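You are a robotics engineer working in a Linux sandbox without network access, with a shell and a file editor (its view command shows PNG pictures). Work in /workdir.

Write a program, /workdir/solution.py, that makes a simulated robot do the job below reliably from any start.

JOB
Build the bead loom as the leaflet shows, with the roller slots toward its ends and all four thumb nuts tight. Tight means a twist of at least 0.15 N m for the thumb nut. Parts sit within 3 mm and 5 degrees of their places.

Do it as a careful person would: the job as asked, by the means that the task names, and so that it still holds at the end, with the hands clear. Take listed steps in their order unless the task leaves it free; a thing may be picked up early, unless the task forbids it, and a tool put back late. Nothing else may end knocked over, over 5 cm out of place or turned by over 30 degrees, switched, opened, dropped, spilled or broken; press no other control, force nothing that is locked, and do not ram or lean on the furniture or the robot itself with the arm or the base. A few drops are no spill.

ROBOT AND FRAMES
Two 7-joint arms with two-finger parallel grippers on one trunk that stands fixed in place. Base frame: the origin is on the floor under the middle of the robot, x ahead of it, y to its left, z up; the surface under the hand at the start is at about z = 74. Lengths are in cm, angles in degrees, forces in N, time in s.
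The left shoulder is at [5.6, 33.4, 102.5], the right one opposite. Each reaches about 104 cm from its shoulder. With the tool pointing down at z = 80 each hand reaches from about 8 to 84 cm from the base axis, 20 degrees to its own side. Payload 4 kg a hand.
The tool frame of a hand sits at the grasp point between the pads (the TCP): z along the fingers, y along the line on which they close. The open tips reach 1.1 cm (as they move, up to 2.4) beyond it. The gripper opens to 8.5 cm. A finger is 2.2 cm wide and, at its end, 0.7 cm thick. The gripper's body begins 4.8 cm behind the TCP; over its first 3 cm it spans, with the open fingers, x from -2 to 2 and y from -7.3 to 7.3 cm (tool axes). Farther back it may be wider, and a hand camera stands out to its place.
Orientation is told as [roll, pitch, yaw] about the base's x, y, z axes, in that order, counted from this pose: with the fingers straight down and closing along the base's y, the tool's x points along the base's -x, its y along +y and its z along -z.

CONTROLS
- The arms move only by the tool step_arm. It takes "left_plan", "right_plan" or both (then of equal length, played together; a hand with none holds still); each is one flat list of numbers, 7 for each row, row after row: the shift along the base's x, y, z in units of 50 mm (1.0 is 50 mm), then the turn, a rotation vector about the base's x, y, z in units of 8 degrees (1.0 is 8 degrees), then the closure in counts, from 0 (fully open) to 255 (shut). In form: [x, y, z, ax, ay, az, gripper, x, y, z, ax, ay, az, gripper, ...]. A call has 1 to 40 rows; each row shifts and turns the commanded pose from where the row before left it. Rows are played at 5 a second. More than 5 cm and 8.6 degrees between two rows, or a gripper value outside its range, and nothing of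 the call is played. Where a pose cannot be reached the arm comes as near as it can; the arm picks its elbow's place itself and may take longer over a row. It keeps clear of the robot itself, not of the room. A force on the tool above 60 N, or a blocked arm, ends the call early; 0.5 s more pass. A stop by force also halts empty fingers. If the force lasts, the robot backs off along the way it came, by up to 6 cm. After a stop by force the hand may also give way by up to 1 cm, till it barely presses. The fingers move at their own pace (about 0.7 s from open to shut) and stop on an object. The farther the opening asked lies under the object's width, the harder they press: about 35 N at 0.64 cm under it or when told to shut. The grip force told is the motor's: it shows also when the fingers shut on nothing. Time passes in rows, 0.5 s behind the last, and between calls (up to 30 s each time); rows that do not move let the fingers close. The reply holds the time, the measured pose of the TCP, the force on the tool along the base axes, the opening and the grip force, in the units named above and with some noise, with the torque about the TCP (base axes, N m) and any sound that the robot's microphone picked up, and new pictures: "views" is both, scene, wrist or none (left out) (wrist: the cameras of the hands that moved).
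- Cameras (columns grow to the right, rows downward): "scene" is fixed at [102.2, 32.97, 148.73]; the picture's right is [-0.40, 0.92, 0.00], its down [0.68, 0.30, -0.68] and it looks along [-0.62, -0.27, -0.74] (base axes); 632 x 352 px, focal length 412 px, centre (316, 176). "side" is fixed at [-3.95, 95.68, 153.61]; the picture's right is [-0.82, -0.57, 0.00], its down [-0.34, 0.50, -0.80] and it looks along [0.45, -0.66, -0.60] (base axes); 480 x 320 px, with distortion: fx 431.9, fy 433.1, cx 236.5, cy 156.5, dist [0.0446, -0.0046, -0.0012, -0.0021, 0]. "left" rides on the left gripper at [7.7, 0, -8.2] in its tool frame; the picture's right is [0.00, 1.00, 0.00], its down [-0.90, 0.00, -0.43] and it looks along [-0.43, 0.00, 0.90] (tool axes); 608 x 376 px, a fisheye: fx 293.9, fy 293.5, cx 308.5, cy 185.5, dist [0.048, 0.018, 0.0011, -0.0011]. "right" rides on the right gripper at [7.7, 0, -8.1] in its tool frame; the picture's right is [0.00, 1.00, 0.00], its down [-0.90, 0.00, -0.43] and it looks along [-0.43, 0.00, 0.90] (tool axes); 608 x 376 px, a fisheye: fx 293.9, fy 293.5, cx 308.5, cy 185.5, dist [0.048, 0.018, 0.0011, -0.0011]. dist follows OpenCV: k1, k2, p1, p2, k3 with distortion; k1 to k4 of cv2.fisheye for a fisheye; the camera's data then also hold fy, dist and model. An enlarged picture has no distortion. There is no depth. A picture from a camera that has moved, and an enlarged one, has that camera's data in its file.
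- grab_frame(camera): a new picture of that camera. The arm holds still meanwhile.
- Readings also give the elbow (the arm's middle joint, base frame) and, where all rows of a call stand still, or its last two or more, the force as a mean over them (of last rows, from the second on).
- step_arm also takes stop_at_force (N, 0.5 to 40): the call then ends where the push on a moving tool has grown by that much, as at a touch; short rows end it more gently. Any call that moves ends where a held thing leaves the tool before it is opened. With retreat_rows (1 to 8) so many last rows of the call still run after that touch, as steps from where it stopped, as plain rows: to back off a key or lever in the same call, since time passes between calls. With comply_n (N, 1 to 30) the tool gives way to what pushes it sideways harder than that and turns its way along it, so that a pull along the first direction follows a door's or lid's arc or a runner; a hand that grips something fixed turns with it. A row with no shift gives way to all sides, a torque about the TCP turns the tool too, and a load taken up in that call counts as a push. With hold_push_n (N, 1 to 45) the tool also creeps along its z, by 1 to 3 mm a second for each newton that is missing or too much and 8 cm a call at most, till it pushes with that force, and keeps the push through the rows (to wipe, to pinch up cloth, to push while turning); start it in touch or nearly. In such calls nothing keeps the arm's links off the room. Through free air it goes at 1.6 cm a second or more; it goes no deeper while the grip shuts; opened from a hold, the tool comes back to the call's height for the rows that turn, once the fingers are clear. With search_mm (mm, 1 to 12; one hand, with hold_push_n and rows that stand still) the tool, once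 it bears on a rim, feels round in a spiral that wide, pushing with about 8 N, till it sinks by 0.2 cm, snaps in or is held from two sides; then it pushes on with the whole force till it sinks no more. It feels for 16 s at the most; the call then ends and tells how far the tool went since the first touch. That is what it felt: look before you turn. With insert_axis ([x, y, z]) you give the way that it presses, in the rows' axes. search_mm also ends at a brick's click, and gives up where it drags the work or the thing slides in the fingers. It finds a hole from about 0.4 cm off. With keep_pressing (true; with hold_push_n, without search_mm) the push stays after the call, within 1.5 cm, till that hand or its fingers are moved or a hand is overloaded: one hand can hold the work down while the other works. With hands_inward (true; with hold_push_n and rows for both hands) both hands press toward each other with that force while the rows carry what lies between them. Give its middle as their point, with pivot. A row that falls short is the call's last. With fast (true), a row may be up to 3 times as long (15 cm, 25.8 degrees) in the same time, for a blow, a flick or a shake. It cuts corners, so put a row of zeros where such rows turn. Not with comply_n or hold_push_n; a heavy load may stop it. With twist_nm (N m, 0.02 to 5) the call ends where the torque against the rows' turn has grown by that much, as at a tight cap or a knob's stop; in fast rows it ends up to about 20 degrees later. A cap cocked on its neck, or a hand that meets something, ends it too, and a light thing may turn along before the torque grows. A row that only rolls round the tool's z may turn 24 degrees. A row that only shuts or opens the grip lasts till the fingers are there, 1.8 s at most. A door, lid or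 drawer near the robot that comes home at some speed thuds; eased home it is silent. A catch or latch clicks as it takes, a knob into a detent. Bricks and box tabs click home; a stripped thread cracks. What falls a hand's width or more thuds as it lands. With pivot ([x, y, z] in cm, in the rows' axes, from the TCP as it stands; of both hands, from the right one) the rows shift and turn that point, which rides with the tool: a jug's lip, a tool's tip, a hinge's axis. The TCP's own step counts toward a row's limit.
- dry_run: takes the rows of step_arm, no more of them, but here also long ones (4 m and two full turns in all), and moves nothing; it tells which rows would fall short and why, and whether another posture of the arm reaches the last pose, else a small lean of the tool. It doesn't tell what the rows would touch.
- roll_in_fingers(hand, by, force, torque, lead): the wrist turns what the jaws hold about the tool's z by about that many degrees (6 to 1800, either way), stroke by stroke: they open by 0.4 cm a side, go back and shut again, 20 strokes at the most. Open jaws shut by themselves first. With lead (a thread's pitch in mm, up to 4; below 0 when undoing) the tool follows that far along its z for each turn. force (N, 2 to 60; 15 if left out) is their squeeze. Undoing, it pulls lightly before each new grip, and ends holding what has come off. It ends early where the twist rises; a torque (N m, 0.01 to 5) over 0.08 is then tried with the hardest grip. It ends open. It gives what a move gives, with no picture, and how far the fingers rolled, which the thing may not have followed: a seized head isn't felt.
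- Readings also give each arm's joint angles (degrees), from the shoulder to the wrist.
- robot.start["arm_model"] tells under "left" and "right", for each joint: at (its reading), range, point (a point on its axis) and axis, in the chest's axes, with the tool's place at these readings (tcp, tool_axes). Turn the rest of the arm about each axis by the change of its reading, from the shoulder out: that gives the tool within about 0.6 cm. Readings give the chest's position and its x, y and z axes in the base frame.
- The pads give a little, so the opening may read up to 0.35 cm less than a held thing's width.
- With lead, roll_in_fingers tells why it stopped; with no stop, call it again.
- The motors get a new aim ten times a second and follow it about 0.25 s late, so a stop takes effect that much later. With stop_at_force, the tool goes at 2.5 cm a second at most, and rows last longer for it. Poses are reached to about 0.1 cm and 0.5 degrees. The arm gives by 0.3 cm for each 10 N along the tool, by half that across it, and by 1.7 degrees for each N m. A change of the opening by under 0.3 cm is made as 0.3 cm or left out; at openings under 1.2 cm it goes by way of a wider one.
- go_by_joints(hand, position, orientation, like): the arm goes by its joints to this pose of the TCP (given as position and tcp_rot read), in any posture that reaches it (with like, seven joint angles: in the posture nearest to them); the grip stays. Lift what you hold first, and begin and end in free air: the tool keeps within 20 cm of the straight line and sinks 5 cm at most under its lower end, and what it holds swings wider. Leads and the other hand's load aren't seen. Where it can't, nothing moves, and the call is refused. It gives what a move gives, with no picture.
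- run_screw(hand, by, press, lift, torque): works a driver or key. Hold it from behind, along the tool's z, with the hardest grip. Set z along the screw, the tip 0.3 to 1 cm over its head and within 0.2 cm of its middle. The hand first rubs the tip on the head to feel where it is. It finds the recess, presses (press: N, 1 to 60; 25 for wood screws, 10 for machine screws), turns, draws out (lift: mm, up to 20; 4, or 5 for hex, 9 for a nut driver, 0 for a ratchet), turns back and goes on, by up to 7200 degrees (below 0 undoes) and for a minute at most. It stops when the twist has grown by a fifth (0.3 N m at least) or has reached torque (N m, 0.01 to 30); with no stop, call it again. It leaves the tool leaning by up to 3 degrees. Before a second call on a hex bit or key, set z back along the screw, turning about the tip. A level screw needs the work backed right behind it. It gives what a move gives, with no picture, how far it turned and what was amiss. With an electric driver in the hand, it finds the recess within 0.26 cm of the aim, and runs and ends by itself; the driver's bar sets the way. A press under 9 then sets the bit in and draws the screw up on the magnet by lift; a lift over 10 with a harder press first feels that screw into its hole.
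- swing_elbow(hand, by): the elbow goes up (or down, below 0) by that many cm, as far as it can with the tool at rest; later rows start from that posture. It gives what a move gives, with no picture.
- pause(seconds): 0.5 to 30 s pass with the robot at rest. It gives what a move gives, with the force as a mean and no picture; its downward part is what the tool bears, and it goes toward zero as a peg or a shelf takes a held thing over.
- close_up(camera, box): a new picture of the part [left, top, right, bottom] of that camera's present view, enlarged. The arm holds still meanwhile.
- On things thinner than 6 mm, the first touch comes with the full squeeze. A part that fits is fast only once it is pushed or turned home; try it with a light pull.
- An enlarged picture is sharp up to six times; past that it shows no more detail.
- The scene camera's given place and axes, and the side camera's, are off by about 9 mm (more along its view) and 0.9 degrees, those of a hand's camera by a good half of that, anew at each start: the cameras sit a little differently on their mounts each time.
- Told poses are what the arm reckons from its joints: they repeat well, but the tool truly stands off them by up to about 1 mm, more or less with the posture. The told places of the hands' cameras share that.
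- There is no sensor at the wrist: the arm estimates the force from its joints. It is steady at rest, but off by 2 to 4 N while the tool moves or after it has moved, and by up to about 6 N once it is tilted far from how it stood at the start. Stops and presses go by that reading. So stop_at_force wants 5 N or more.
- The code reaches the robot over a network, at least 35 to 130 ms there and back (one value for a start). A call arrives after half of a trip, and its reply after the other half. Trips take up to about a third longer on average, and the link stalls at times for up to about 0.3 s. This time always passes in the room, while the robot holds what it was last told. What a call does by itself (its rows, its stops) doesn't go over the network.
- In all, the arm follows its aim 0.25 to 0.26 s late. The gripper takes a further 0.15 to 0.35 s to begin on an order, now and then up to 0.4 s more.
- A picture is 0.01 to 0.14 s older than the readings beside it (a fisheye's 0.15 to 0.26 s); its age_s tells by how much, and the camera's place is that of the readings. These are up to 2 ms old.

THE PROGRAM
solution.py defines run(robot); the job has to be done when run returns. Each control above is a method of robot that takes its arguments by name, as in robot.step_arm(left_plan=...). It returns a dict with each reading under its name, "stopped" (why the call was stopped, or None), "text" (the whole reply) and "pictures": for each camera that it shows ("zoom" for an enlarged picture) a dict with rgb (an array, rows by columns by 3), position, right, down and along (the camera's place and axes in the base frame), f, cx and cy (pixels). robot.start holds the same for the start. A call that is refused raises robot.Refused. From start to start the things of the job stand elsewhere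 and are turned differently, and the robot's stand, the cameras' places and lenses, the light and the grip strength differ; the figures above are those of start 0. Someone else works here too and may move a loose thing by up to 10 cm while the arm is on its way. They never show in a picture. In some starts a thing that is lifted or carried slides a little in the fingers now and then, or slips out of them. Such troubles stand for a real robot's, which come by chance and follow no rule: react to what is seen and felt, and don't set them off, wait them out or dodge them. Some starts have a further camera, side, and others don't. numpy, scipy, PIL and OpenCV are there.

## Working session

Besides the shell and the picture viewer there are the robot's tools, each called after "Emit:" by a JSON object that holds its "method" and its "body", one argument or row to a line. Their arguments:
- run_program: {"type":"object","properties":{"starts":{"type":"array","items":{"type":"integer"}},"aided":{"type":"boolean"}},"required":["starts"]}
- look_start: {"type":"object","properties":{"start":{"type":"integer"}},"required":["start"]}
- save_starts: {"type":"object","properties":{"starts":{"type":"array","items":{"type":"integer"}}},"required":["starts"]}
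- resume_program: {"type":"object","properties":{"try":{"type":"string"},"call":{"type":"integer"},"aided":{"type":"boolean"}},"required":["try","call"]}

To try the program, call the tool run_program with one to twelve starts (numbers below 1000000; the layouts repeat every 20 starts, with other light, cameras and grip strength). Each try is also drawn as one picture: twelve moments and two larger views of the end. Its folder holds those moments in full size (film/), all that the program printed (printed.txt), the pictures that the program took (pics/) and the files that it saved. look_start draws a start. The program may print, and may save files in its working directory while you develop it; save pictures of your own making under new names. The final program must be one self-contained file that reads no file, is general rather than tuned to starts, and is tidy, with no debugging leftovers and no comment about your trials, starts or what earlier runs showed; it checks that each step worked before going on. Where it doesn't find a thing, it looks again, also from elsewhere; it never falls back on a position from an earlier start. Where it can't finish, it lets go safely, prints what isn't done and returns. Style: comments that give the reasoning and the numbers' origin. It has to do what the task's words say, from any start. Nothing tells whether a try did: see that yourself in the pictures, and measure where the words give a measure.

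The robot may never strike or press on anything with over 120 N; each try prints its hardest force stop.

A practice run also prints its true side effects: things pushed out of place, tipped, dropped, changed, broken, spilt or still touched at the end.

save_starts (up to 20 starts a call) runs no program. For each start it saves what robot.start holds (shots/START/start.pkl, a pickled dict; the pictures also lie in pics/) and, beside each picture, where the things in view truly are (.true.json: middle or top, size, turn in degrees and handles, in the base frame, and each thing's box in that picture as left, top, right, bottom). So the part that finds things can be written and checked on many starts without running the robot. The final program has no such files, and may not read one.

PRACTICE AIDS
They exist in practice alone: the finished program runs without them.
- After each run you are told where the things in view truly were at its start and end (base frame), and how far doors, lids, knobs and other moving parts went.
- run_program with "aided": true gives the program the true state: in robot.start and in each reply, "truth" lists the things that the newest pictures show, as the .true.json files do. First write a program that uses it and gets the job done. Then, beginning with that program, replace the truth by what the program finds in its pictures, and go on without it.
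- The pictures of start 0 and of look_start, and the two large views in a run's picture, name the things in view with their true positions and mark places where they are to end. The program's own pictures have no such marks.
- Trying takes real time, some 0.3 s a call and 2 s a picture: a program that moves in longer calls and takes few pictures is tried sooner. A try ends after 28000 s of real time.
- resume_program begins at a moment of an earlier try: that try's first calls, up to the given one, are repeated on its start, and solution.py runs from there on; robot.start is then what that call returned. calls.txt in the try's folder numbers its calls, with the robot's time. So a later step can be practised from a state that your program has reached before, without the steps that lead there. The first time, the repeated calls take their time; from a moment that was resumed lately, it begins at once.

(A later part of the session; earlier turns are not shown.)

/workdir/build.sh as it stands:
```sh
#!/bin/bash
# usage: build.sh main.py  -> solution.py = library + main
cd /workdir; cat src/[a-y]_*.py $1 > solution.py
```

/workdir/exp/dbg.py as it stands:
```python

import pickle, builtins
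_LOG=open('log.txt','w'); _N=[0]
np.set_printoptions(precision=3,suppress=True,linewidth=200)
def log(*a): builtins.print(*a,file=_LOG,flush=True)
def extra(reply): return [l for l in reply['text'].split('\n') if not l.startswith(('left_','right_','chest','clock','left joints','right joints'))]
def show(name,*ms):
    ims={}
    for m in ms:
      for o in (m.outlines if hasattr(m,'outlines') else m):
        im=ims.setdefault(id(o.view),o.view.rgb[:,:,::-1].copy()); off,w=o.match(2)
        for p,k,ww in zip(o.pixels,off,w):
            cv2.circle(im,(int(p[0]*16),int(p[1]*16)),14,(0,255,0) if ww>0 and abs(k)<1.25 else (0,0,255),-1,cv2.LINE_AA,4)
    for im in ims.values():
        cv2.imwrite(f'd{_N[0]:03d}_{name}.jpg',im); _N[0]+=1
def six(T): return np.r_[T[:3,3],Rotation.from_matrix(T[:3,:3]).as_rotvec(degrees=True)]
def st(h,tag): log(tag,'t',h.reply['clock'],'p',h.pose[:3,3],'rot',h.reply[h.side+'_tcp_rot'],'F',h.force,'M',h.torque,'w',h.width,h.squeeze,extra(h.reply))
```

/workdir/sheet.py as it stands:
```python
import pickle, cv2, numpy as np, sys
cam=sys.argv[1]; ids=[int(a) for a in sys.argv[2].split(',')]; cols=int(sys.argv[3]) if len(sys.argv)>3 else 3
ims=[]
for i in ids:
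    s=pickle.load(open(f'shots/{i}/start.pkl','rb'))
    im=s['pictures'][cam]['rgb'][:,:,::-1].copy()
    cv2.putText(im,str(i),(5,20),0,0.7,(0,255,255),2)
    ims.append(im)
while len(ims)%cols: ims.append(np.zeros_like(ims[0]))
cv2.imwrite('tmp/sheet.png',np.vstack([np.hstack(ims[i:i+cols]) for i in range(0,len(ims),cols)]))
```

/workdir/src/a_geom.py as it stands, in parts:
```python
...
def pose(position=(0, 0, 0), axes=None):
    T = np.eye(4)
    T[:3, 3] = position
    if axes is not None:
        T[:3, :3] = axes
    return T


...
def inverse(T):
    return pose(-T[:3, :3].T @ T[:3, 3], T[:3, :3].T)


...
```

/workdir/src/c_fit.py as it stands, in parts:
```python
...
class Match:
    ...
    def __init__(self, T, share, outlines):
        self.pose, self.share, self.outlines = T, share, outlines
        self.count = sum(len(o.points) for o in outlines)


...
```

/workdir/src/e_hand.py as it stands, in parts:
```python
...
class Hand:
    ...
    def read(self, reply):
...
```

```bash
cd /workdir && ls runs runs/* | head -80; cat shots/0/pics/000_scene.true.json | head -c 5000; ls shots/0/pics
```

```text
runs:
002_start0
003_start0
004_start0
005_start0
006_start12
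006_start3
006_start9
007_start3
008_start3

runs/002_start0:
calls.txt
film
film.png
leaf.pkl
leaf.png
pics
printed.txt
solution.py
z0.pkl
z0.png
z1.pkl
z1.png
z10.pkl
z10.png
z11.pkl
z11.png
z2.pkl
z2.png
z3.pkl
z3.png
z4.pkl
z4.png
z5.pkl
z5.png
z6.pkl
z6.png
z7.pkl
z7.png
z8.pkl
z8.png
z9.pkl
z9.png

runs/003_start0:
calls.txt
film
film.png
pics
printed.txt
roller0.pkl
roller0.png
roller0_w.pkl
roller0_w.png
solution.py

runs/004_start0:
calls.txt
cheek0.pkl
cheek0.png
cheek0_w.pkl
cheek0_w.png
cheek1.pkl
cheek1.png
cheek1_w.pkl
cheek1_w.png
cheek2_w.pkl
cheek2_w.png
comb0.pkl
comb0.png
comb0_w.pkl
comb0_w.png
comb1.pkl
comb1.png
comb1_w.pkl
comb1_w.png
film
film.png
nut0.pkl
{"time_s": 0.0, "things": [{"name": "loom base", "centre": [59.2, 7.7, 75.0], "size": [30.0, 12.4, 2.0], "yaw": 90.0, "tilt": 0, "foot_top_z": [74.0, 76.0], "box": [213, 192, 368, 289]}, {"name": "loom cheek", "centre": [44.1, 31.5, 79.0], "size": [6.4, 1.2, 9.0], "yaw": -98.0, "tilt": 0, "foot_top_z": [74.4, 83.5], "box": [405, 192, 441, 225]}, {"name": "loom cheek", "centre": [49.6, 30.7, 79.0], "size": [6.4, 1.2, 9.0], "yaw": -98.0, "tilt": 0, "foot_top_z": [74.4, 83.5], "box": [395, 211, 431, 244]}, {"name": "loom cheek", "centre": [55.2, 29.9, 79.0], "size": [6.4, 1.2, 9.0], "yaw": -98.0, "tilt": 0, "foot_top_z": [74.4, 83.5], "box": [383, 230, 421, 265]}, {"name": "loom cheek", "centre": [60.7, 29.2, 79.0], "size": [6.4, 1.2, 9.0], "yaw": -98.0, "tilt": 0, "foot_top_z": [74.4, 83.5], "box": [371, 252, 409, 288]}, {"name": "warp roller", "centre": [61.8, -12.9, 75.8], "size": [2.4, 12.0, 2.3], "yaw": -85.0, "tilt": 0, "foot_top_z": [74.6, 76.9], "box": [181, 189, 218, 238]}, {"name": "warp comb", "centre": [40.7, 8.0, 74.9], "size": [2.0, 10.6, 1.8], "yaw": -61.0, "tilt": 0, "foot_top_z": [74.0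, 75.8], "box": [319, 160, 333, 197]}, {"name": "warp roller", "centre": [54.4, -29.1, 75.2], "size": [2.4, 12.0, 2.3], "yaw": -160.0, "tilt": 0, "foot_top_z": [74.0, 76.3], "box": [135, 165, 188, 177]}, {"name": "warp comb", "centre": [44.7, -13.4, 74.9], "size": [2.0, 10.6, 1.8], "yaw": 78.0, "tilt": 0, "foot_top_z": [74.0, 75.8], "box": [221, 149, 256, 180]}, {"name": "thumb nut", "centre": [51.8, 38.8, 75.0], "size": [2.7, 2.7, 2.0], "yaw": -146.0, "tilt": 0, "foot_top_z": [74.0, 76.0], "box": [439, 251, 454, 265]}, {"name": "thumb nut", "centre": [69.4, 15.9, 75.0], "size": [2.7, 2.7, 2.0], "yaw": 61.0, "tilt": 0, "foot_top_z": [74.0, 76.0], "box": [299, 284, 313, 299]}, {"name": "thumb nut", "centre": [45.6, -4.4, 75.0], "size": [2.7, 2.7, 2.0], "yaw": -65.0, "tilt": 0, "foot_top_z": [74.0, 76.0], "box": [264, 169, 275, 181]}, {"name": "thumb nut", "centre": [69.1, 6.8, 75.0], "size": [2.7, 2.7, 2.0], "yaw": 139.0, "tilt": 0, "foot_top_z": [74.0, 76.0], "box": [257, 266, 272, 280]}, {"name": "cheek rack", "centre": [52.4, 30.3, 74.8], "size": [7.2, 22.0, 1.7], "yaw": -98.0, "tilt": 0, "foot_top_z": [74.0, 75.7], "box": [364, 209, 440, 301]}, {"name": "roller rest", "centre": [62.1, -15.9, 74.5], "size": [12.0, 13.0, 1.0], "yaw": -85.0, "tilt": 0, "foot_top_z": [74.0, 75.0], "box": [150, 186, 227, 244]}]}000_left.json
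000_left.png
000_left.true.json
000_right.json
000_right.png
000_right.true.json
000_scene.json
000_scene.png
000_scene.true.json
000_side.json
000_side.png
000_side.true.json
```

View /workdir/start0/pics/000_scene.png

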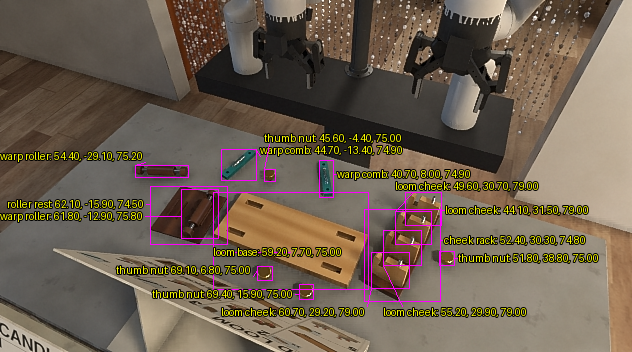

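```bash
cd /workdir && python sheet.py right 0,1,2,3,4,5,6,7,8,9,10,11 3 && cp tmp/sheet.png tmp/s1.png && python sheet.py scene 0,1,2,3,4,5,6,7,8,9,10,11 3 && cat runs/007_start3/log.txt | cut -c1-420 | tail -50
```

```text
off [ 0.006 -0.023  1.569 -0.068 -0.054  0.116]
err [-0.004 -0.013  1.589 -0.068 -0.054  0.116]
down t 99.2 p [42.62 -6.8  81.19] rot [-0.2, 0.0, 89.5] F [-1.5  1.5  6.5] M [0.02 0.16 0.06] w 1.2 32.6 []
err [ 0.068 -0.005  0.039  0.033 -0.155 -0.384]
wait t 100.1 p [42.63 -6.8  81.19] rot [-0.2, 0.0, 89.5] F [-1.38  1.43  6.43] M [0.04 0.16 0.08] w 1.2 33.1 []
push t 102.7 p [42.64 -6.81 81.18] rot [-0.2, 0.0, 89.6] F [-3.76  4.72 18.42] M [0.11 0.27 0.11] w 1.2 32.9 []
err [ 0.078  0.015  0.029  0.033 -0.155 -0.284]
wait t 103.7 p [42.64 -6.81 81.18] rot [-0.2, 0.0, 89.6] F [-3.87  5.04 18.76] M [0.14 0.3  0.12] w 1.2 32.9 []
open t 105.5 p [42.62 -6.8  81.2 ] rot [-0.1, 0.0, 89.5] F [-0.16  0.86  0.68] M [-0.11  0.07  0.11] w 3.2 0.1 []
placed [ 0.056  0.01   0.084  0.063 -0.056 -0.411] 0.8338794708251953 base [ 0.014  0.016 -0.056 -0.001 -0.048 -0.009] 0.9956521987915039
cheek [ 46.902  34.221  75.778   0.074   0.058 -86.288] 0.9003210663795471 311
at grasp t 113.8 p [46.87 34.25 80.72] rot [0.1, 0.4, 94.1] F [-1.  -0.1  0.7] M [0.03 0.01 0.22] w 3.2 0.0 []
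[-0.031  0.03   0.058 -0.099  0.4   -0.388]
shut t 115.6 p [46.87 34.25 80.72] rot [0.1, 0.4, 94.0] F [-0.9  -0.02  0.6 ] M [0.02 0.02 0.2 ] w 1.2 32.7 []
lifted t 116.5 p [46.91 34.29 82.84] rot [0.1, 0.4, 94.1] F [ 1.6 -0.4 -0.5] M [0.06 0.11 0.05] w 1.2 32.9 []
lifted t 118.1 p [46.88 34.25 92.81] rot [0.1, 0.4, 94.1] F [ 0.  -0.9 -0.2] M [ 0.13 -0.1   0.2 ] w 1.2 32.5 []
held [0.035 0.    0.063 0.184 0.376 0.152] 0.8999779224395752 227 base [-0.069  0.107  0.009 -0.025 -0.02  -0.113] 0.9645036458969116 229
off [0.088 0.03  2.471 0.357 0.656 0.298]
err [ 0.056 -0.093  1.622 -0.043 -0.044  0.297]
held [ 0.033 -0.004  0.062  0.155  0.378  0.196] 0.9034207463264465 227 base [ 0.079 -0.061  0.008 -0.006  0.037  0.248] 0.8798283338546753 233
off [-0.045 -0.084  1.618 -0.066 -0.078  0.094]
err [-0.025  0.066  1.579 -0.067 -0.078 -0.006]
down t 130.6 p [50.61 14.75 81.07] rot [0.3, 0.5, -90.2] F [0.4 0.4 2. ] M [-0.27 -0.02  0.26] w 1.2 33.3 ["stopped in row 8 (left hand): the force on the tool changed by as much as was asked; the commanded pose now lies on the row's line, as far along as the tool got"]
err [-0.028 -0.042  0.078 -0.066  0.022 -0.006]
wait t 131.6 p [50.61 14.75 81.07] rot [0.3, 0.6, -90.2] F [0.31 0.4  1.94] M [-0.29 -0.03  0.25] w 1.2 32.8 []
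push t 134.2 p [50.64 14.75 81.06] rot [0.3, 0.5, -90.1] F [-3.72  1.11 17.95] M [-0.16  0.19  0.29] w 1.2 32.3 []
err [-0.028 -0.071  0.068 -0.066  0.022  0.094]
wait t 135.1 p [50.64 14.75 81.06] rot [0.3, 0.5, -90.1] F [-3.96  1.12 18.77] M [-0.18  0.18  0.28] w 1.2 32.4 []
open t 136.9 p [50.63 14.76 81.06] rot [0.3, 0.5, -90.2] F [-0.33 -0.02  0.07] M [-0.2  -0.17  0.08] w 3.2 0.0 []
placed [-0.004 -0.041  0.083  0.014 -0.002 -0.043] 0.9105662703514099 base [-0.008 -0.    -0.028 -0.007  0.057  0.015] 0.9965986609458923
cheek [ 52.533  34.543  75.814   0.033  -0.037 -86.198] 0.9159955382347107 307
at grasp t 147.8 p [52.53 34.58 80.78] rot [-0.2, 0.2, 94.0] F [0.6 0.4 1.3] M [-0.04  0.15 -0.06] w 3.2 0.2 []
[-0.037  0.001  0.034  0.2    0.2   -0.199]
shut t 149.6 p [52.53 34.58 80.79] rot [-0.2, 0.2, 94.0] F [0.6  0.41 1.4 ] M [-0.03  0.15 -0.06] w 1.2 32.8 []
lifted t 150.6 p [52.59 34.58 82.8 ] rot [-0.2, 0.3, 94.0] F [-0.1 -1.  -0.7] M [ 0.09 -0.01 -0.01] w 1.2 33.3 []
lifted t 152.1 p [52.6  34.57 92.85] rot [-0.2, 0.3, 94.0] F [ 0.6  0.8 -0.1] M [-0.15  0.15 -0.04] w 1.2 32.7 []
held [-0.023 -0.011  0.005 -0.095  0.264  0.099] 0.7738814949989319 246 base [-0.053  0.001  0.034 -0.009  0.037 -0.153] 0.9575757384300232 165
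off [ 0.053  0.122  2.325 -0.198  0.313  0.136]
err [-0.012 -0.048  1.674 -0.098 -0.087  0.136]
held [-0.031 -0.012  0.006 -0.113  0.321  0.085] 0.7971654534339905 245 base [ 0.021  0.026  0.014 -0.009  0.05   0.063] 1.0 171
off [-0.04  -0.088  1.672 -0.107 -0.08   0.059]
err [-0.01  -0.037  1.652 -0.107 -0.08   0.059]
down t 164.5 p [42.63 14.81 81.1 ] rot [-0.4, 0.4, -90.1] F [-0.5  0.2  1.9] M [-0.16 -0.02  0.04] w 1.2 32.8 ["stopped in row 8 (left hand): the force on the tool changed by as much as was asked; the commanded pose now lies on the row's line, as far along as the tool got"]
err [-0.01  -0.021  0.072  0.393 -0.081  0.063]
wait t 165.5 p [42.63 14.81 81.1 ] rot [-0.4, 0.4, -90.1] F [-0.38 -0.01  1.54] M [-0.15 -0.02  0.04] w 1.2 32.9 []
push t 168.1 p [42.65 14.8  81.09] rot [-0.2, 0.4, -90.1] F [-3.46  2.08 18.08] M [-0.05  0.05  0.02] w 1.2 32.4 []
err [-0.02  -0.058  0.062  0.193 -0.081  0.061]
wait t 169.0 p [42.65 14.8  81.09] rot [-0.2, 0.4, -90.1] F [-2.93  2.29 18.32] M [-0.03  0.03  0.01] w 1.2 32.7 []
open t 171.2 p [42.66 14.81 81.1 ] rot [-0.4, 0.4, -90.1] F [-0.87  0.57  0.36] M [-0.2  -0.19  0.01] w 3.2 0.1 []
placed [-0.012 -0.021  0.103 -0.001 -0.095  0.007] 0.878045916557312 base [ 0.015 -0.045 -0.003 -0.006  0.044  0.062] 1.0
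```

View /workdir/tmp/s1.png

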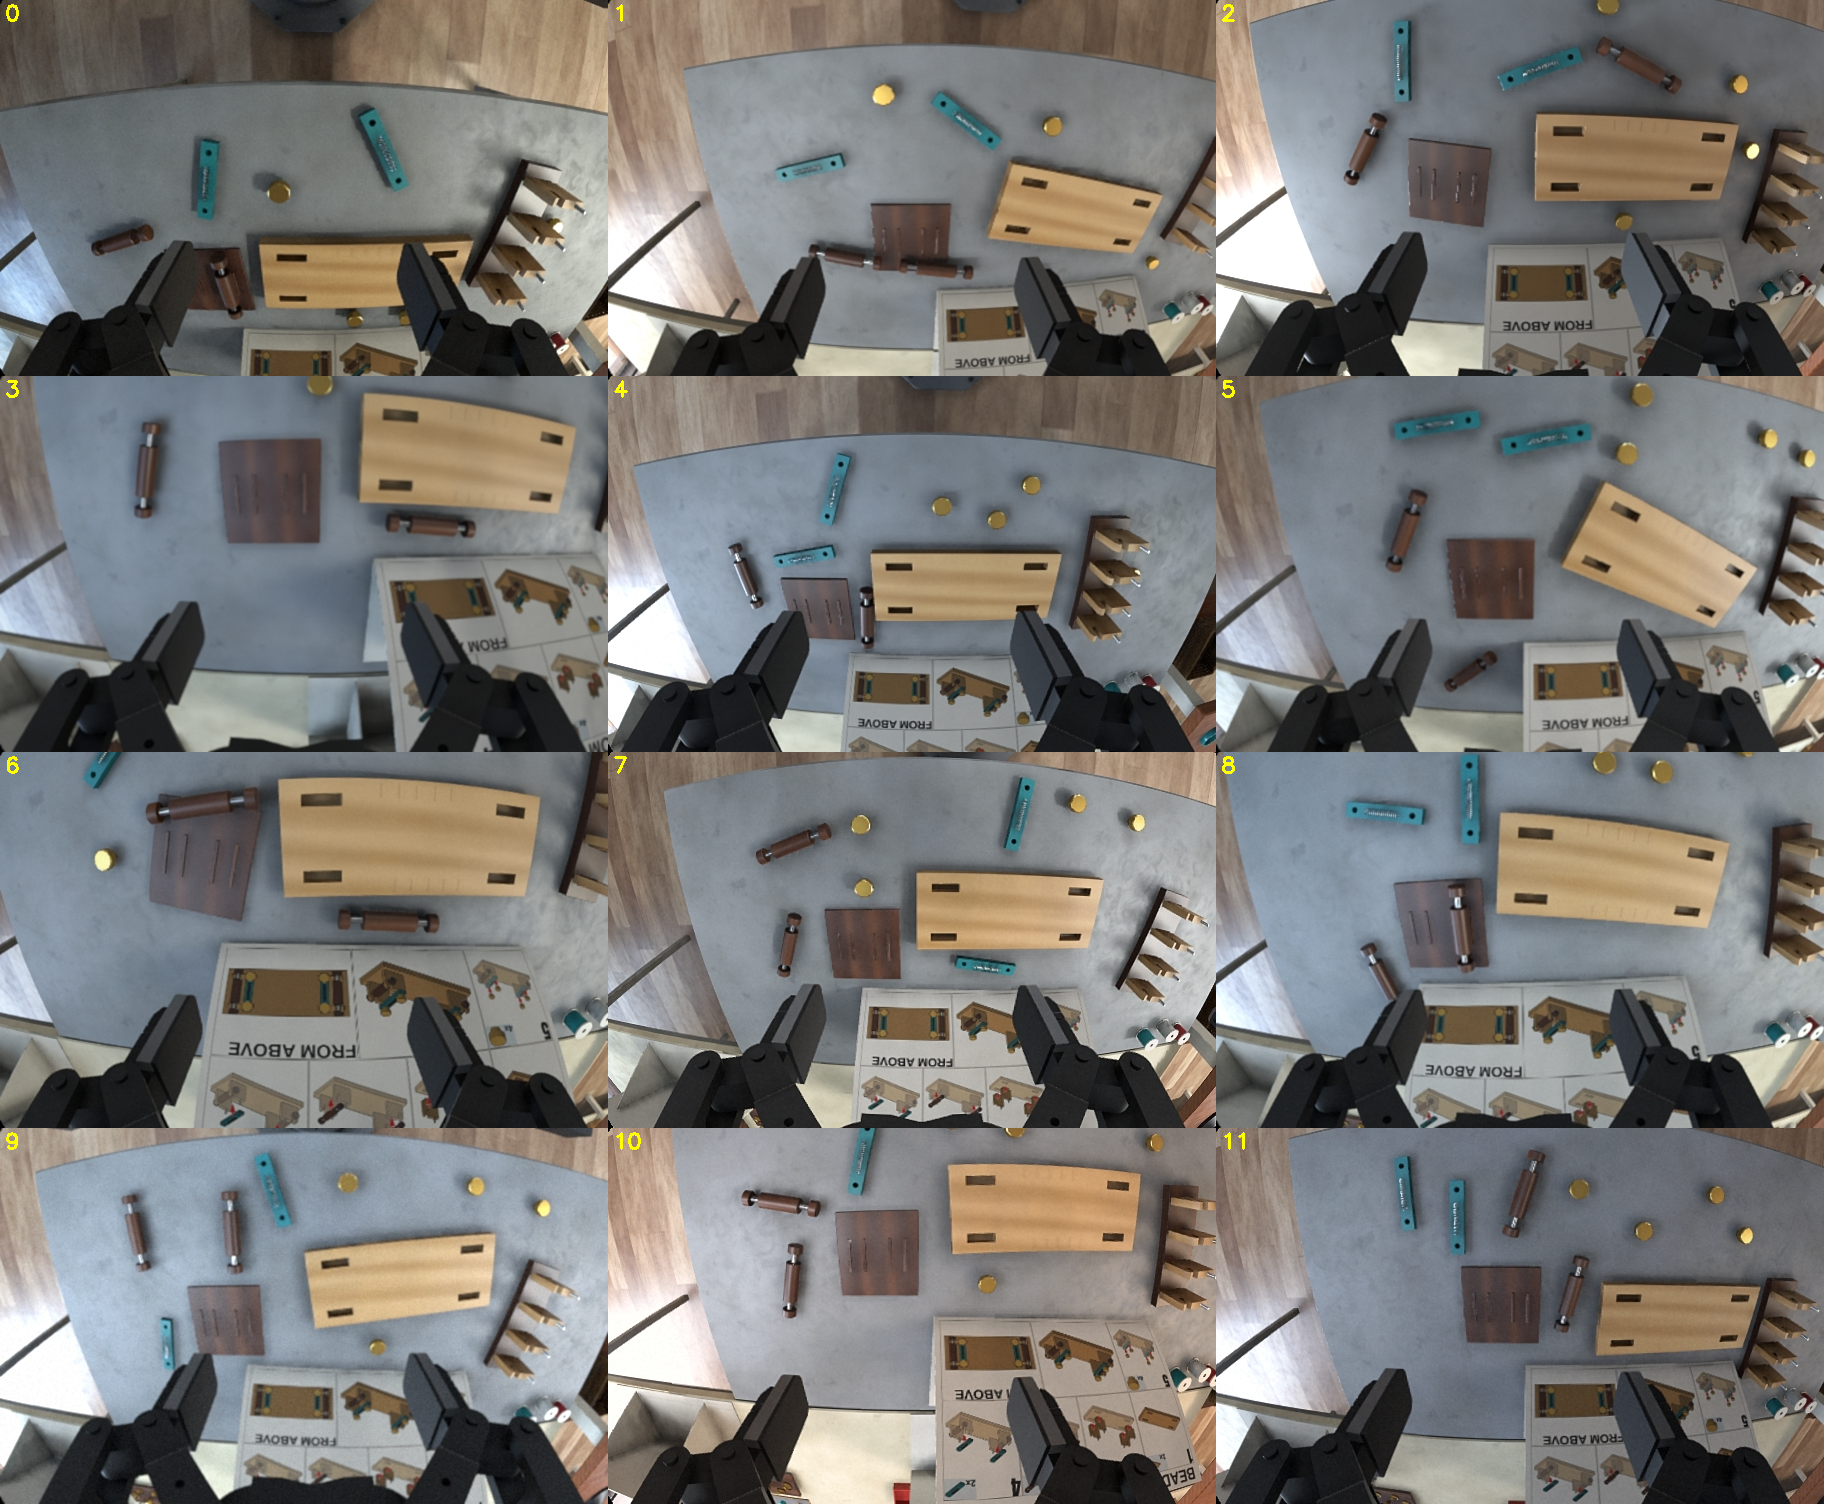

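View /workdir/tmp/sheet.png

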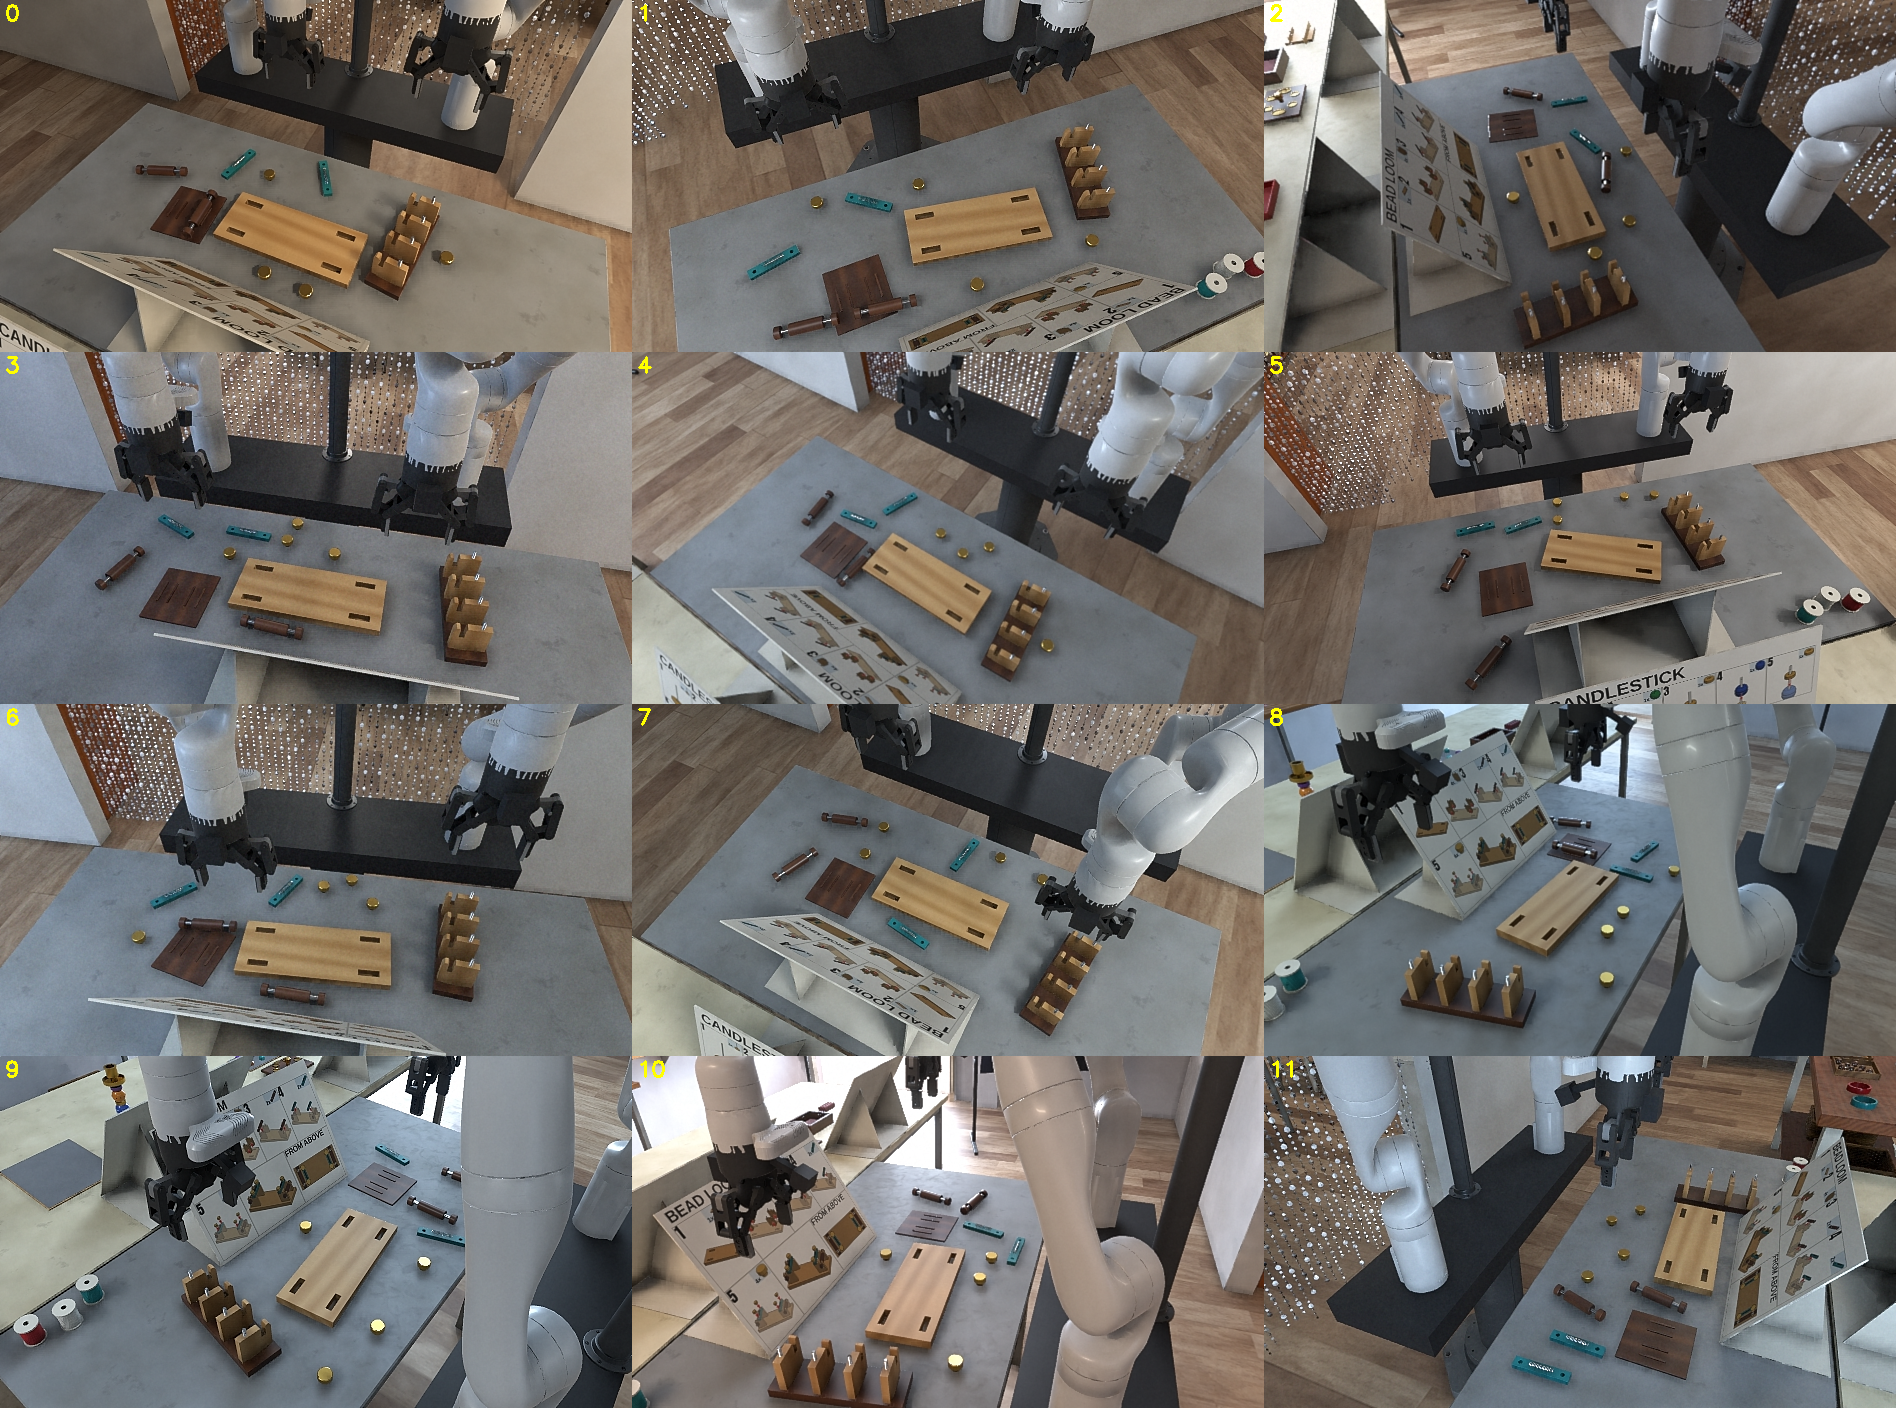

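```bash
cd /workdir && sed -n 1,400p runs/008_start3/calls.txt | cut -c1-170 | grep -n -i -B14 -A6 "roll_in" | head -60; grep -n -E "^(roll|nut|down|err)" runs/008_start3/log.txt | sed -n 28,75p | cut -c1-520
```

```text
158-158 263.2 s step_arm
159-159 263.3 s close_up
160-160 264.2 s step_arm
161-161 266.2 s step_arm
162-162 267.8 s step_arm
163-163 268.7 s step_arm
164-164 270.5 s step_arm
165-165 272.5 s step_arm
166-166 274.0 s step_arm
167-167 274.1 s close_up
168-168 276.0 s step_arm
169-169 276.1 s close_up
170-170 277.8 s step_arm
171-171 279.8 s step_arm
172:172 302.6 s roll_in_fingers
173-173 302.7 s close_up
174:174 335.9 s roll_in_fingers
175-175 336.0 s close_up
176:176 368.9 s roll_in_fingers
177-177 369.0 s close_up
178:178 402.1 s roll_in_fingers
179-179 402.3 s close_up
180:180 424.3 s roll_in_fingers
181-181 424.4 s close_up
182:182 426.5 s roll_in_fingers
183-183 426.6 s close_up
184:184 428.8 s roll_in_fingers
185-185 428.9 s close_up
186:186 431.1 s roll_in_fingers
187-187 431.2 s close_up
188-188 432.9 s step_arm
189-189 434.4 s step_arm
190-190 437.0 s step_arm
191-191 438.6 s step_arm
192-192 438.6 s close_up
193-193 439.5 s step_arm
194-194 441.5 s step_arm
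195-195 443.3 s step_arm
196-196 444.5 s step_arm
197-197 446.2 s step_arm
198-198 448.6 s step_arm
199-199 450.2 s step_arm
200-200 450.3 s close_up
201-201 452.5 s step_arm
202-202 452.5 s close_up
203-203 454.6 s step_arm
204-204 457.1 s step_arm
205:205 482.3 s roll_in_fingers
206-206 482.4 s close_up
207:207 484.6 s roll_in_fingers
208-208 484.7 s close_up
209:209 486.9 s roll_in_fingers
210-210 487.1 s close_up
211:211 489.3 s roll_in_fingers
212-212 489.4 s close_up
213:213 491.6 s roll_in_fingers
214-214 491.6 s close_up
215:215 493.8 s roll_in_fingers
216-216 493.9 s close_up
217:217 496.1 s roll_in_fingers
73:err [-0.048  0.008  2.299 -0.132  0.114 -0.149]
74:down t 227.1 p [46.69 13.06 84.65] rot [0.0, 0.2, -0.4] F [-0.1 -1.4  6.1] M [-0.14 -0.14  0.12] w 2.0 32.5 []
75:err [-0.107 -0.044  0.019 -0.232  0.514 -0.25 ]
81:err [ 0.014 -0.016  2.701 -0.022 -0.12   0.004]
83:err [-0.033 -0.012  2.258  0.055 -0.125 -0.006]
84:down t 255.3 p [46.89 -5.33 83.12] rot [-0.3, -5.5, -0.7] F [ 0.2 -1.4 -0.7] M [ 0.04 -0.15  0.27] w 0.0 26.3 []
85:err [-0.051 -0.024 -0.502  0.055 -0.125 -0.006]
87:nut [ 39.376 -15.751  74.035   0.046  -0.053  79.514] 0.9675516486167908 339
91:err [-0.033  0.041  1.716  0.133 -0.026 -0.222]
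93:err [-0.037 -0.008  1.28   0.134 -0.146 -0.207]
94:down t 279.8 p [50.58 -5.41 86.98] rot [-0.3, 0.5, -45.3] F [ 0.2 -0.7 -0.1] M [ 0.09 -0.04  0.19] w 2.6 33.5 ["stopped in row 7 (right hand): the force on the tool changed by as much as was asked; the commanded pose now lies on the row's line, as far along as the tool got"]
95:err [-0.024 -0.053  0.55   0.012 -0.075 -0.209]
96:roll t 302.6 p [50.61 -5.24 86.93] rot [-0.2, -0.8, 135.0] F [-0.98 -0.84 -1.06] M [ 0.18 -0.15  0.12] w 3.93 0.0 ['fingers rolled: 360.0', 'strokes: 3']
97:err [   0.129   -0.207    0.501    1.995   -0.62  -179.897]
98:nut [-0.003 -0.024  0.451 -0.561 -0.058  0.051] 0.9172822833061218
99:roll t 335.9 p [50.47 -5.35 86.86] rot [-0.6, -1.2, 135.0] F [ 1.03 -0.48  0.  ] M [-0.05  0.19  0.26] w 3.93 0.1 ['fingers rolled: 360.0', 'strokes: 4']
100:err [   0.132   -0.047    0.43     2.764   -1.064 -179.887]
101:nut [ 0.066  0.018  0.346 -0.489 -0.137  0.427] 0.9138442873954773
102:roll t 368.9 p [50.5  -5.52 87.  ] rot [-1.4, -1.2, 134.8] F [-0.02 -0.97 -1.12] M [ 0.32 -0.03  0.06] w 3.93 0.0 ['fingers rolled: 360.0', 'strokes: 4']
103:err [ -0.019  -0.032   0.571  -3.087   2.282 179.843]
104:nut [ 0.047  0.035  0.245 -0.484 -0.132 -0.596] 0.9210968017578125
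105:roll t 402.1 p [50.51 -5.71 87.2 ] rot [-2.1, -1.1, 134.6] F [ 0.51  0.8  -1.48] M [-0.18 -0.07  0.18] w 3.93 0.0 ['fingers rolled: 360.0', 'strokes: 4']
106:err [ -0.185   0.016   0.772  -3.211   3.385 179.62 ]
107:nut [-0.009  0.01   0.149 -0.453 -0.181 -0.775] 0.9438797235488892
108:roll t 424.3 p [50.51 -6.03 87.67] rot [-2.8, 1.0, -165.3] F [-0.13 -2.24 -0.08] M [ 0.24 -0.03  0.23] w 0.0 27.2 ['fingers rolled: 120.0', 'strokes: 2', 'stopped: the grip shut on nothing']
109:err [  -0.405    0.186    1.243    1.755   -3.483 -120.131]
110:nut [ 0.004  0.056  0.128 -0.674 -0.077  0.521] 0.9754601120948792
111:roll t 426.5 p [50.52 -6.03 87.67] rot [-2.8, 1.0, -165.3] F [-0.11 -2.12 -1.18] M [ 0.24 -0.02  0.23] w 0.0 26.7 ['fingers rolled: 0.0', 'strokes: 0', 'stopped: the jaws are shut, and hold nothing']
112:err [  -0.41     0.177    1.243    1.755   -3.483 -120.131]
113:nut [-0.009  0.046  0.143 -0.602 -0.065  0.61 ] 0.9753086566925049
114:roll t 428.8 p [50.52 -6.03 87.67] rot [-2.8, 1.0, -165.3] F [-0.1  -2.12 -1.15] M [ 0.25 -0.03  0.23] w 0.0 26.7 ['fingers rolled: 0.0', 'strokes: 0', 'stopped: the jaws are shut, and hold nothing']
115:err [  -0.41     0.177    1.243    1.755   -3.483 -120.131]
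116:nut [-0.009  0.046  0.146 -0.573 -0.082  0.556] 0.9753086566925049
117:roll t 431.1 p [50.52 -6.03 87.67] rot [-2.8, 1.0, -165.3] F [-0.08 -2.11 -1.12] M [ 0.24 -0.01  0.23] w 0.0 26.8 ['fingers rolled: 0.0', 'strokes: 0', 'stopped: the jaws are shut, and hold nothing']
118:err [  -0.41     0.177    1.243    1.755   -3.483 -120.131]
119:nut [ -0.006   0.047   0.14   -0.58   -0.275 -29.352] 0.9813664555549622
120:nut [34.535  6.927 74.011 -0.012 -0.039 61.298] 0.9709638953208923 339
124:err [0.008 0.006 1.703 0.188 0.022 0.069]
126:err [-0.004  0.004  1.358 -0.014 -0.131 -0.085]
127:down t 457.1 p [42.26 -5.06 86.15] rot [0.0, -5.3, -45.3] F [ 0.  -1.8  0.2] M [ 0.25 -0.03  0.13] w 0.0 22.8 ["stopped in row 8 (right hand): the force on the tool changed by as much as was asked; the commanded pose now lies on the row's line, as far along as the tool got"]
128:err [-0.013 -0.095  0.457 -0.014 -0.131 -0.185]
129:roll t 482.3 p [42.3  -5.03 86.16] rot [4.2, 3.3, -175.3] F [-0.71 -1.71  2.14] M [0.15 0.04 0.08] w 0.0 26.7 ['fingers rolled: 310.0', 'strokes: 2', 'stopped: the grip shut on nothing']
130:err [   0.348    0.169    0.428  -11.693   -2.987 -129.741]
131:nut [  0.003   0.035   0.276  -2.212  -1.177 -12.591] 0.11939918249845505
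132:roll t 484.6 p [42.3  -5.03 86.16] rot [4.2, 3.3, -175.3] F [-0.73 -1.64  1.18] M [0.14 0.04 0.07] w 0.0 26.2 ['fingers rolled: 0.0', 'strokes: 0', 'stopped: the jaws are shut, and hold nothing']
133:err [   0.348    0.169    0.428  -11.693   -2.987 -129.741]
134:nut [-0.016  0.024  0.084 -4.767  0.016 11.879] 0.148169606924057
135:roll t 486.9 p [42.3  -5.03 86.16] rot [4.2, 3.3, -175.3] F [-0.71 -1.64  1.19] M [0.13 0.05 0.07] w 0.0 26.6 ['fingers rolled: 0.0', 'strokes: 0', 'stopped: the jaws are shut, and hold nothing']
```

```bash
cd /workdir && python - <<'E'
import re
s=open('src/a_geom.py').read()
s=s.replace("""    return pose(-T[:3, :3].T @ T[:3, 3], T[:3, :3].T)
""","""    return np.linalg.inv(T)


def rigid(T):
    \"\"\"The pose with its axes squared up again, so that rounding errors don't pile up along a chain of fits.\"\"\"
    return pose(T[:3, 3], Rotation.from_matrix(T[:3, :3]).as_matrix())
""")
open('src/a_geom.py','w').write(s)
s=open('src/c_fit.py').read()
s=s.replace("self.pose, self.share, self.outlines = T, share, outlines","self.pose, self.share, self.outlines = rigid(T), share, outlines")
open('src/c_fit.py','w').write(s)
E
cat > exp/n1.py <<'E'
def run(robot):
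    import time
    log(list(robot.start.keys()))
    cl=[255]
    def step(rows,tag,**o):
        plan=np.c_[np.array(rows,float)/[5,5,5,8,8,8],np.full(len(rows),cl[0])]
        r=robot.step_arm(right_plan=plan.ravel().tolist(),**o)
        log(tag,r['clock'],r['right_position'],r['right_tcp_rot'],'j7',r['right_joint angles'][6],'F',r['right_contact_force'],'M',r['right_wrist_torque'],'w',r['right_grip_width'],r['right_finger_force'],extra(r))
        return r
    Z=[0]*6
    def roll(a,n): return [[0,0,0,0,0,a]]*n
    def pic(n):
        p=robot.close_up(camera='right',box=[230,130,390,290])['pictures']['zoom']; cv2.imwrite(f'p{n}.jpg',p['rgb'][:,:,::-1])
    log(robot.dry_run(right_plan=[1,0,0,0,0,0,255, 10,0,0,0,0,0,255,-10,0,0,0,0,0,255]))
    log(robot.dry_run(right_plan=[1,0,0,0,0,0,255]))
    step([Z,Z],'start')
    step([[0,0,-.1,0,0,0],Z],'press')
    for k in range(9):
        r=step(roll(-20,12),'stroke',twist_nm=.12)
        step([Z,Z],' rest')
        if r['stopped'] and k>3:
            break
        turned=(-45.3-r['right_tcp_rot'][2])%360
        cl[0]=150; step([Z,Z],' open')
        n=int(np.ceil(turned/20))
        step(roll(turned/n,n)+[[0,0,-.06,0,0,0]],' back'); pic(k)
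        cl[0]=255; step([Z,Z],' shut')
    for k in range(30):
        r=step(roll(-1.5,1)+[Z,Z],'more')
    pic(20)
E
./build.sh "exp/dbg.py exp/n1.py"
```

```text
(no output)
```

Emit:
{"method": "resume_program", "body": {
  "try": "008_start3",
  "call": 171,
  "aided": true
}}

```text
start 3: the program ran to its end; ended at 397 s after 73 calls; force stops 0; side effects: loom nut0 is still touched; picture: runs/009_start3/film.png
truly, at the start (base frame, cm): loom base middle [46.5, 4.0, 75.0], turned -90.0 degrees; loom cheek middle [35.7, 33.4, 79.0], turned -86.0 degrees; loom cheek middle [41.3, 33.7, 79.0], turned -86.0 degrees; loom cheek middle [46.9, 34.1, 79.0], turned -86.0 degrees; loom cheek middle [52.5, 34.5, 79.0], turned -86.0 degrees; warp roller middle [55.7, -1.1, 75.2], turned -3.0 degrees; warp comb middle [31.8, -14.0, 74.9], turned -3.0 degrees; warp roller middle [48.2, -37.2, 75.2], turned -106.0 degrees; warp comb middle [33.2, -31.8, 74.9], turned 156.0 degrees; thumb nut middle [39.4, -15.8, 75.0], turned -101.0 degrees; thumb nut middle [34.5, 6.9, 75.0], turned 61.0 degrees; thumb nut middle [32.7, -4.4, 75.0], turned 37.0 degrees; thumb nut middle [26.8, -3.5, 75.0], turned -145.0 degrees; roller rest middle [52.0, -21.5, 74.5], turned -90.0 degrees; leaflet middle [69.7, 12.9, 87.3], turned -89.0 degrees; cheek rack middle [44.1, 33.9, 74.8], turned -86.0 degrees
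truly, at the end (base frame, cm): loom base middle [46.5, 3.8, 75.0], turned -90.0 degrees; loom cheek middle [50.5, -7.0, 79.3], turned -91.0 degrees; loom cheek middle [42.5, -7.0, 79.3], turned -90.0 degrees; loom cheek middle [50.5, 14.6, 79.3], turned 90.0 degrees; loom cheek middle [42.6, 14.6, 79.3], turned 90.0 degrees; warp roller middle [46.6, 16.3, 80.0], turned 90.0 degrees; warp comb middle [46.6, 13.0, 82.9], turned 90.0 degrees; warp roller middle [46.5, -8.7, 80.0], turned -90.0 degrees; warp comb middle [31.7, -24.3, 74.9], turned 155.0 degrees; thumb nut middle [50.5, -5.4, 84.3], turned 132.0 degrees; thumb nut middle [34.5, 6.9, 75.0], turned 61.0 degrees; thumb nut middle [32.7, -4.4, 75.0], turned 37.0 degrees; thumb nut middle [26.8, -3.5, 75.0], turned -145.0 degrees; roller rest middle [52.0, -21.5, 74.5], turned -90.0 degrees; leaflet middle [69.7, 12.9, 87.3], turned -89.0 degrees; cheek rack middle [44.1, 33.9, 74.8], turned -86.0 degrees
```

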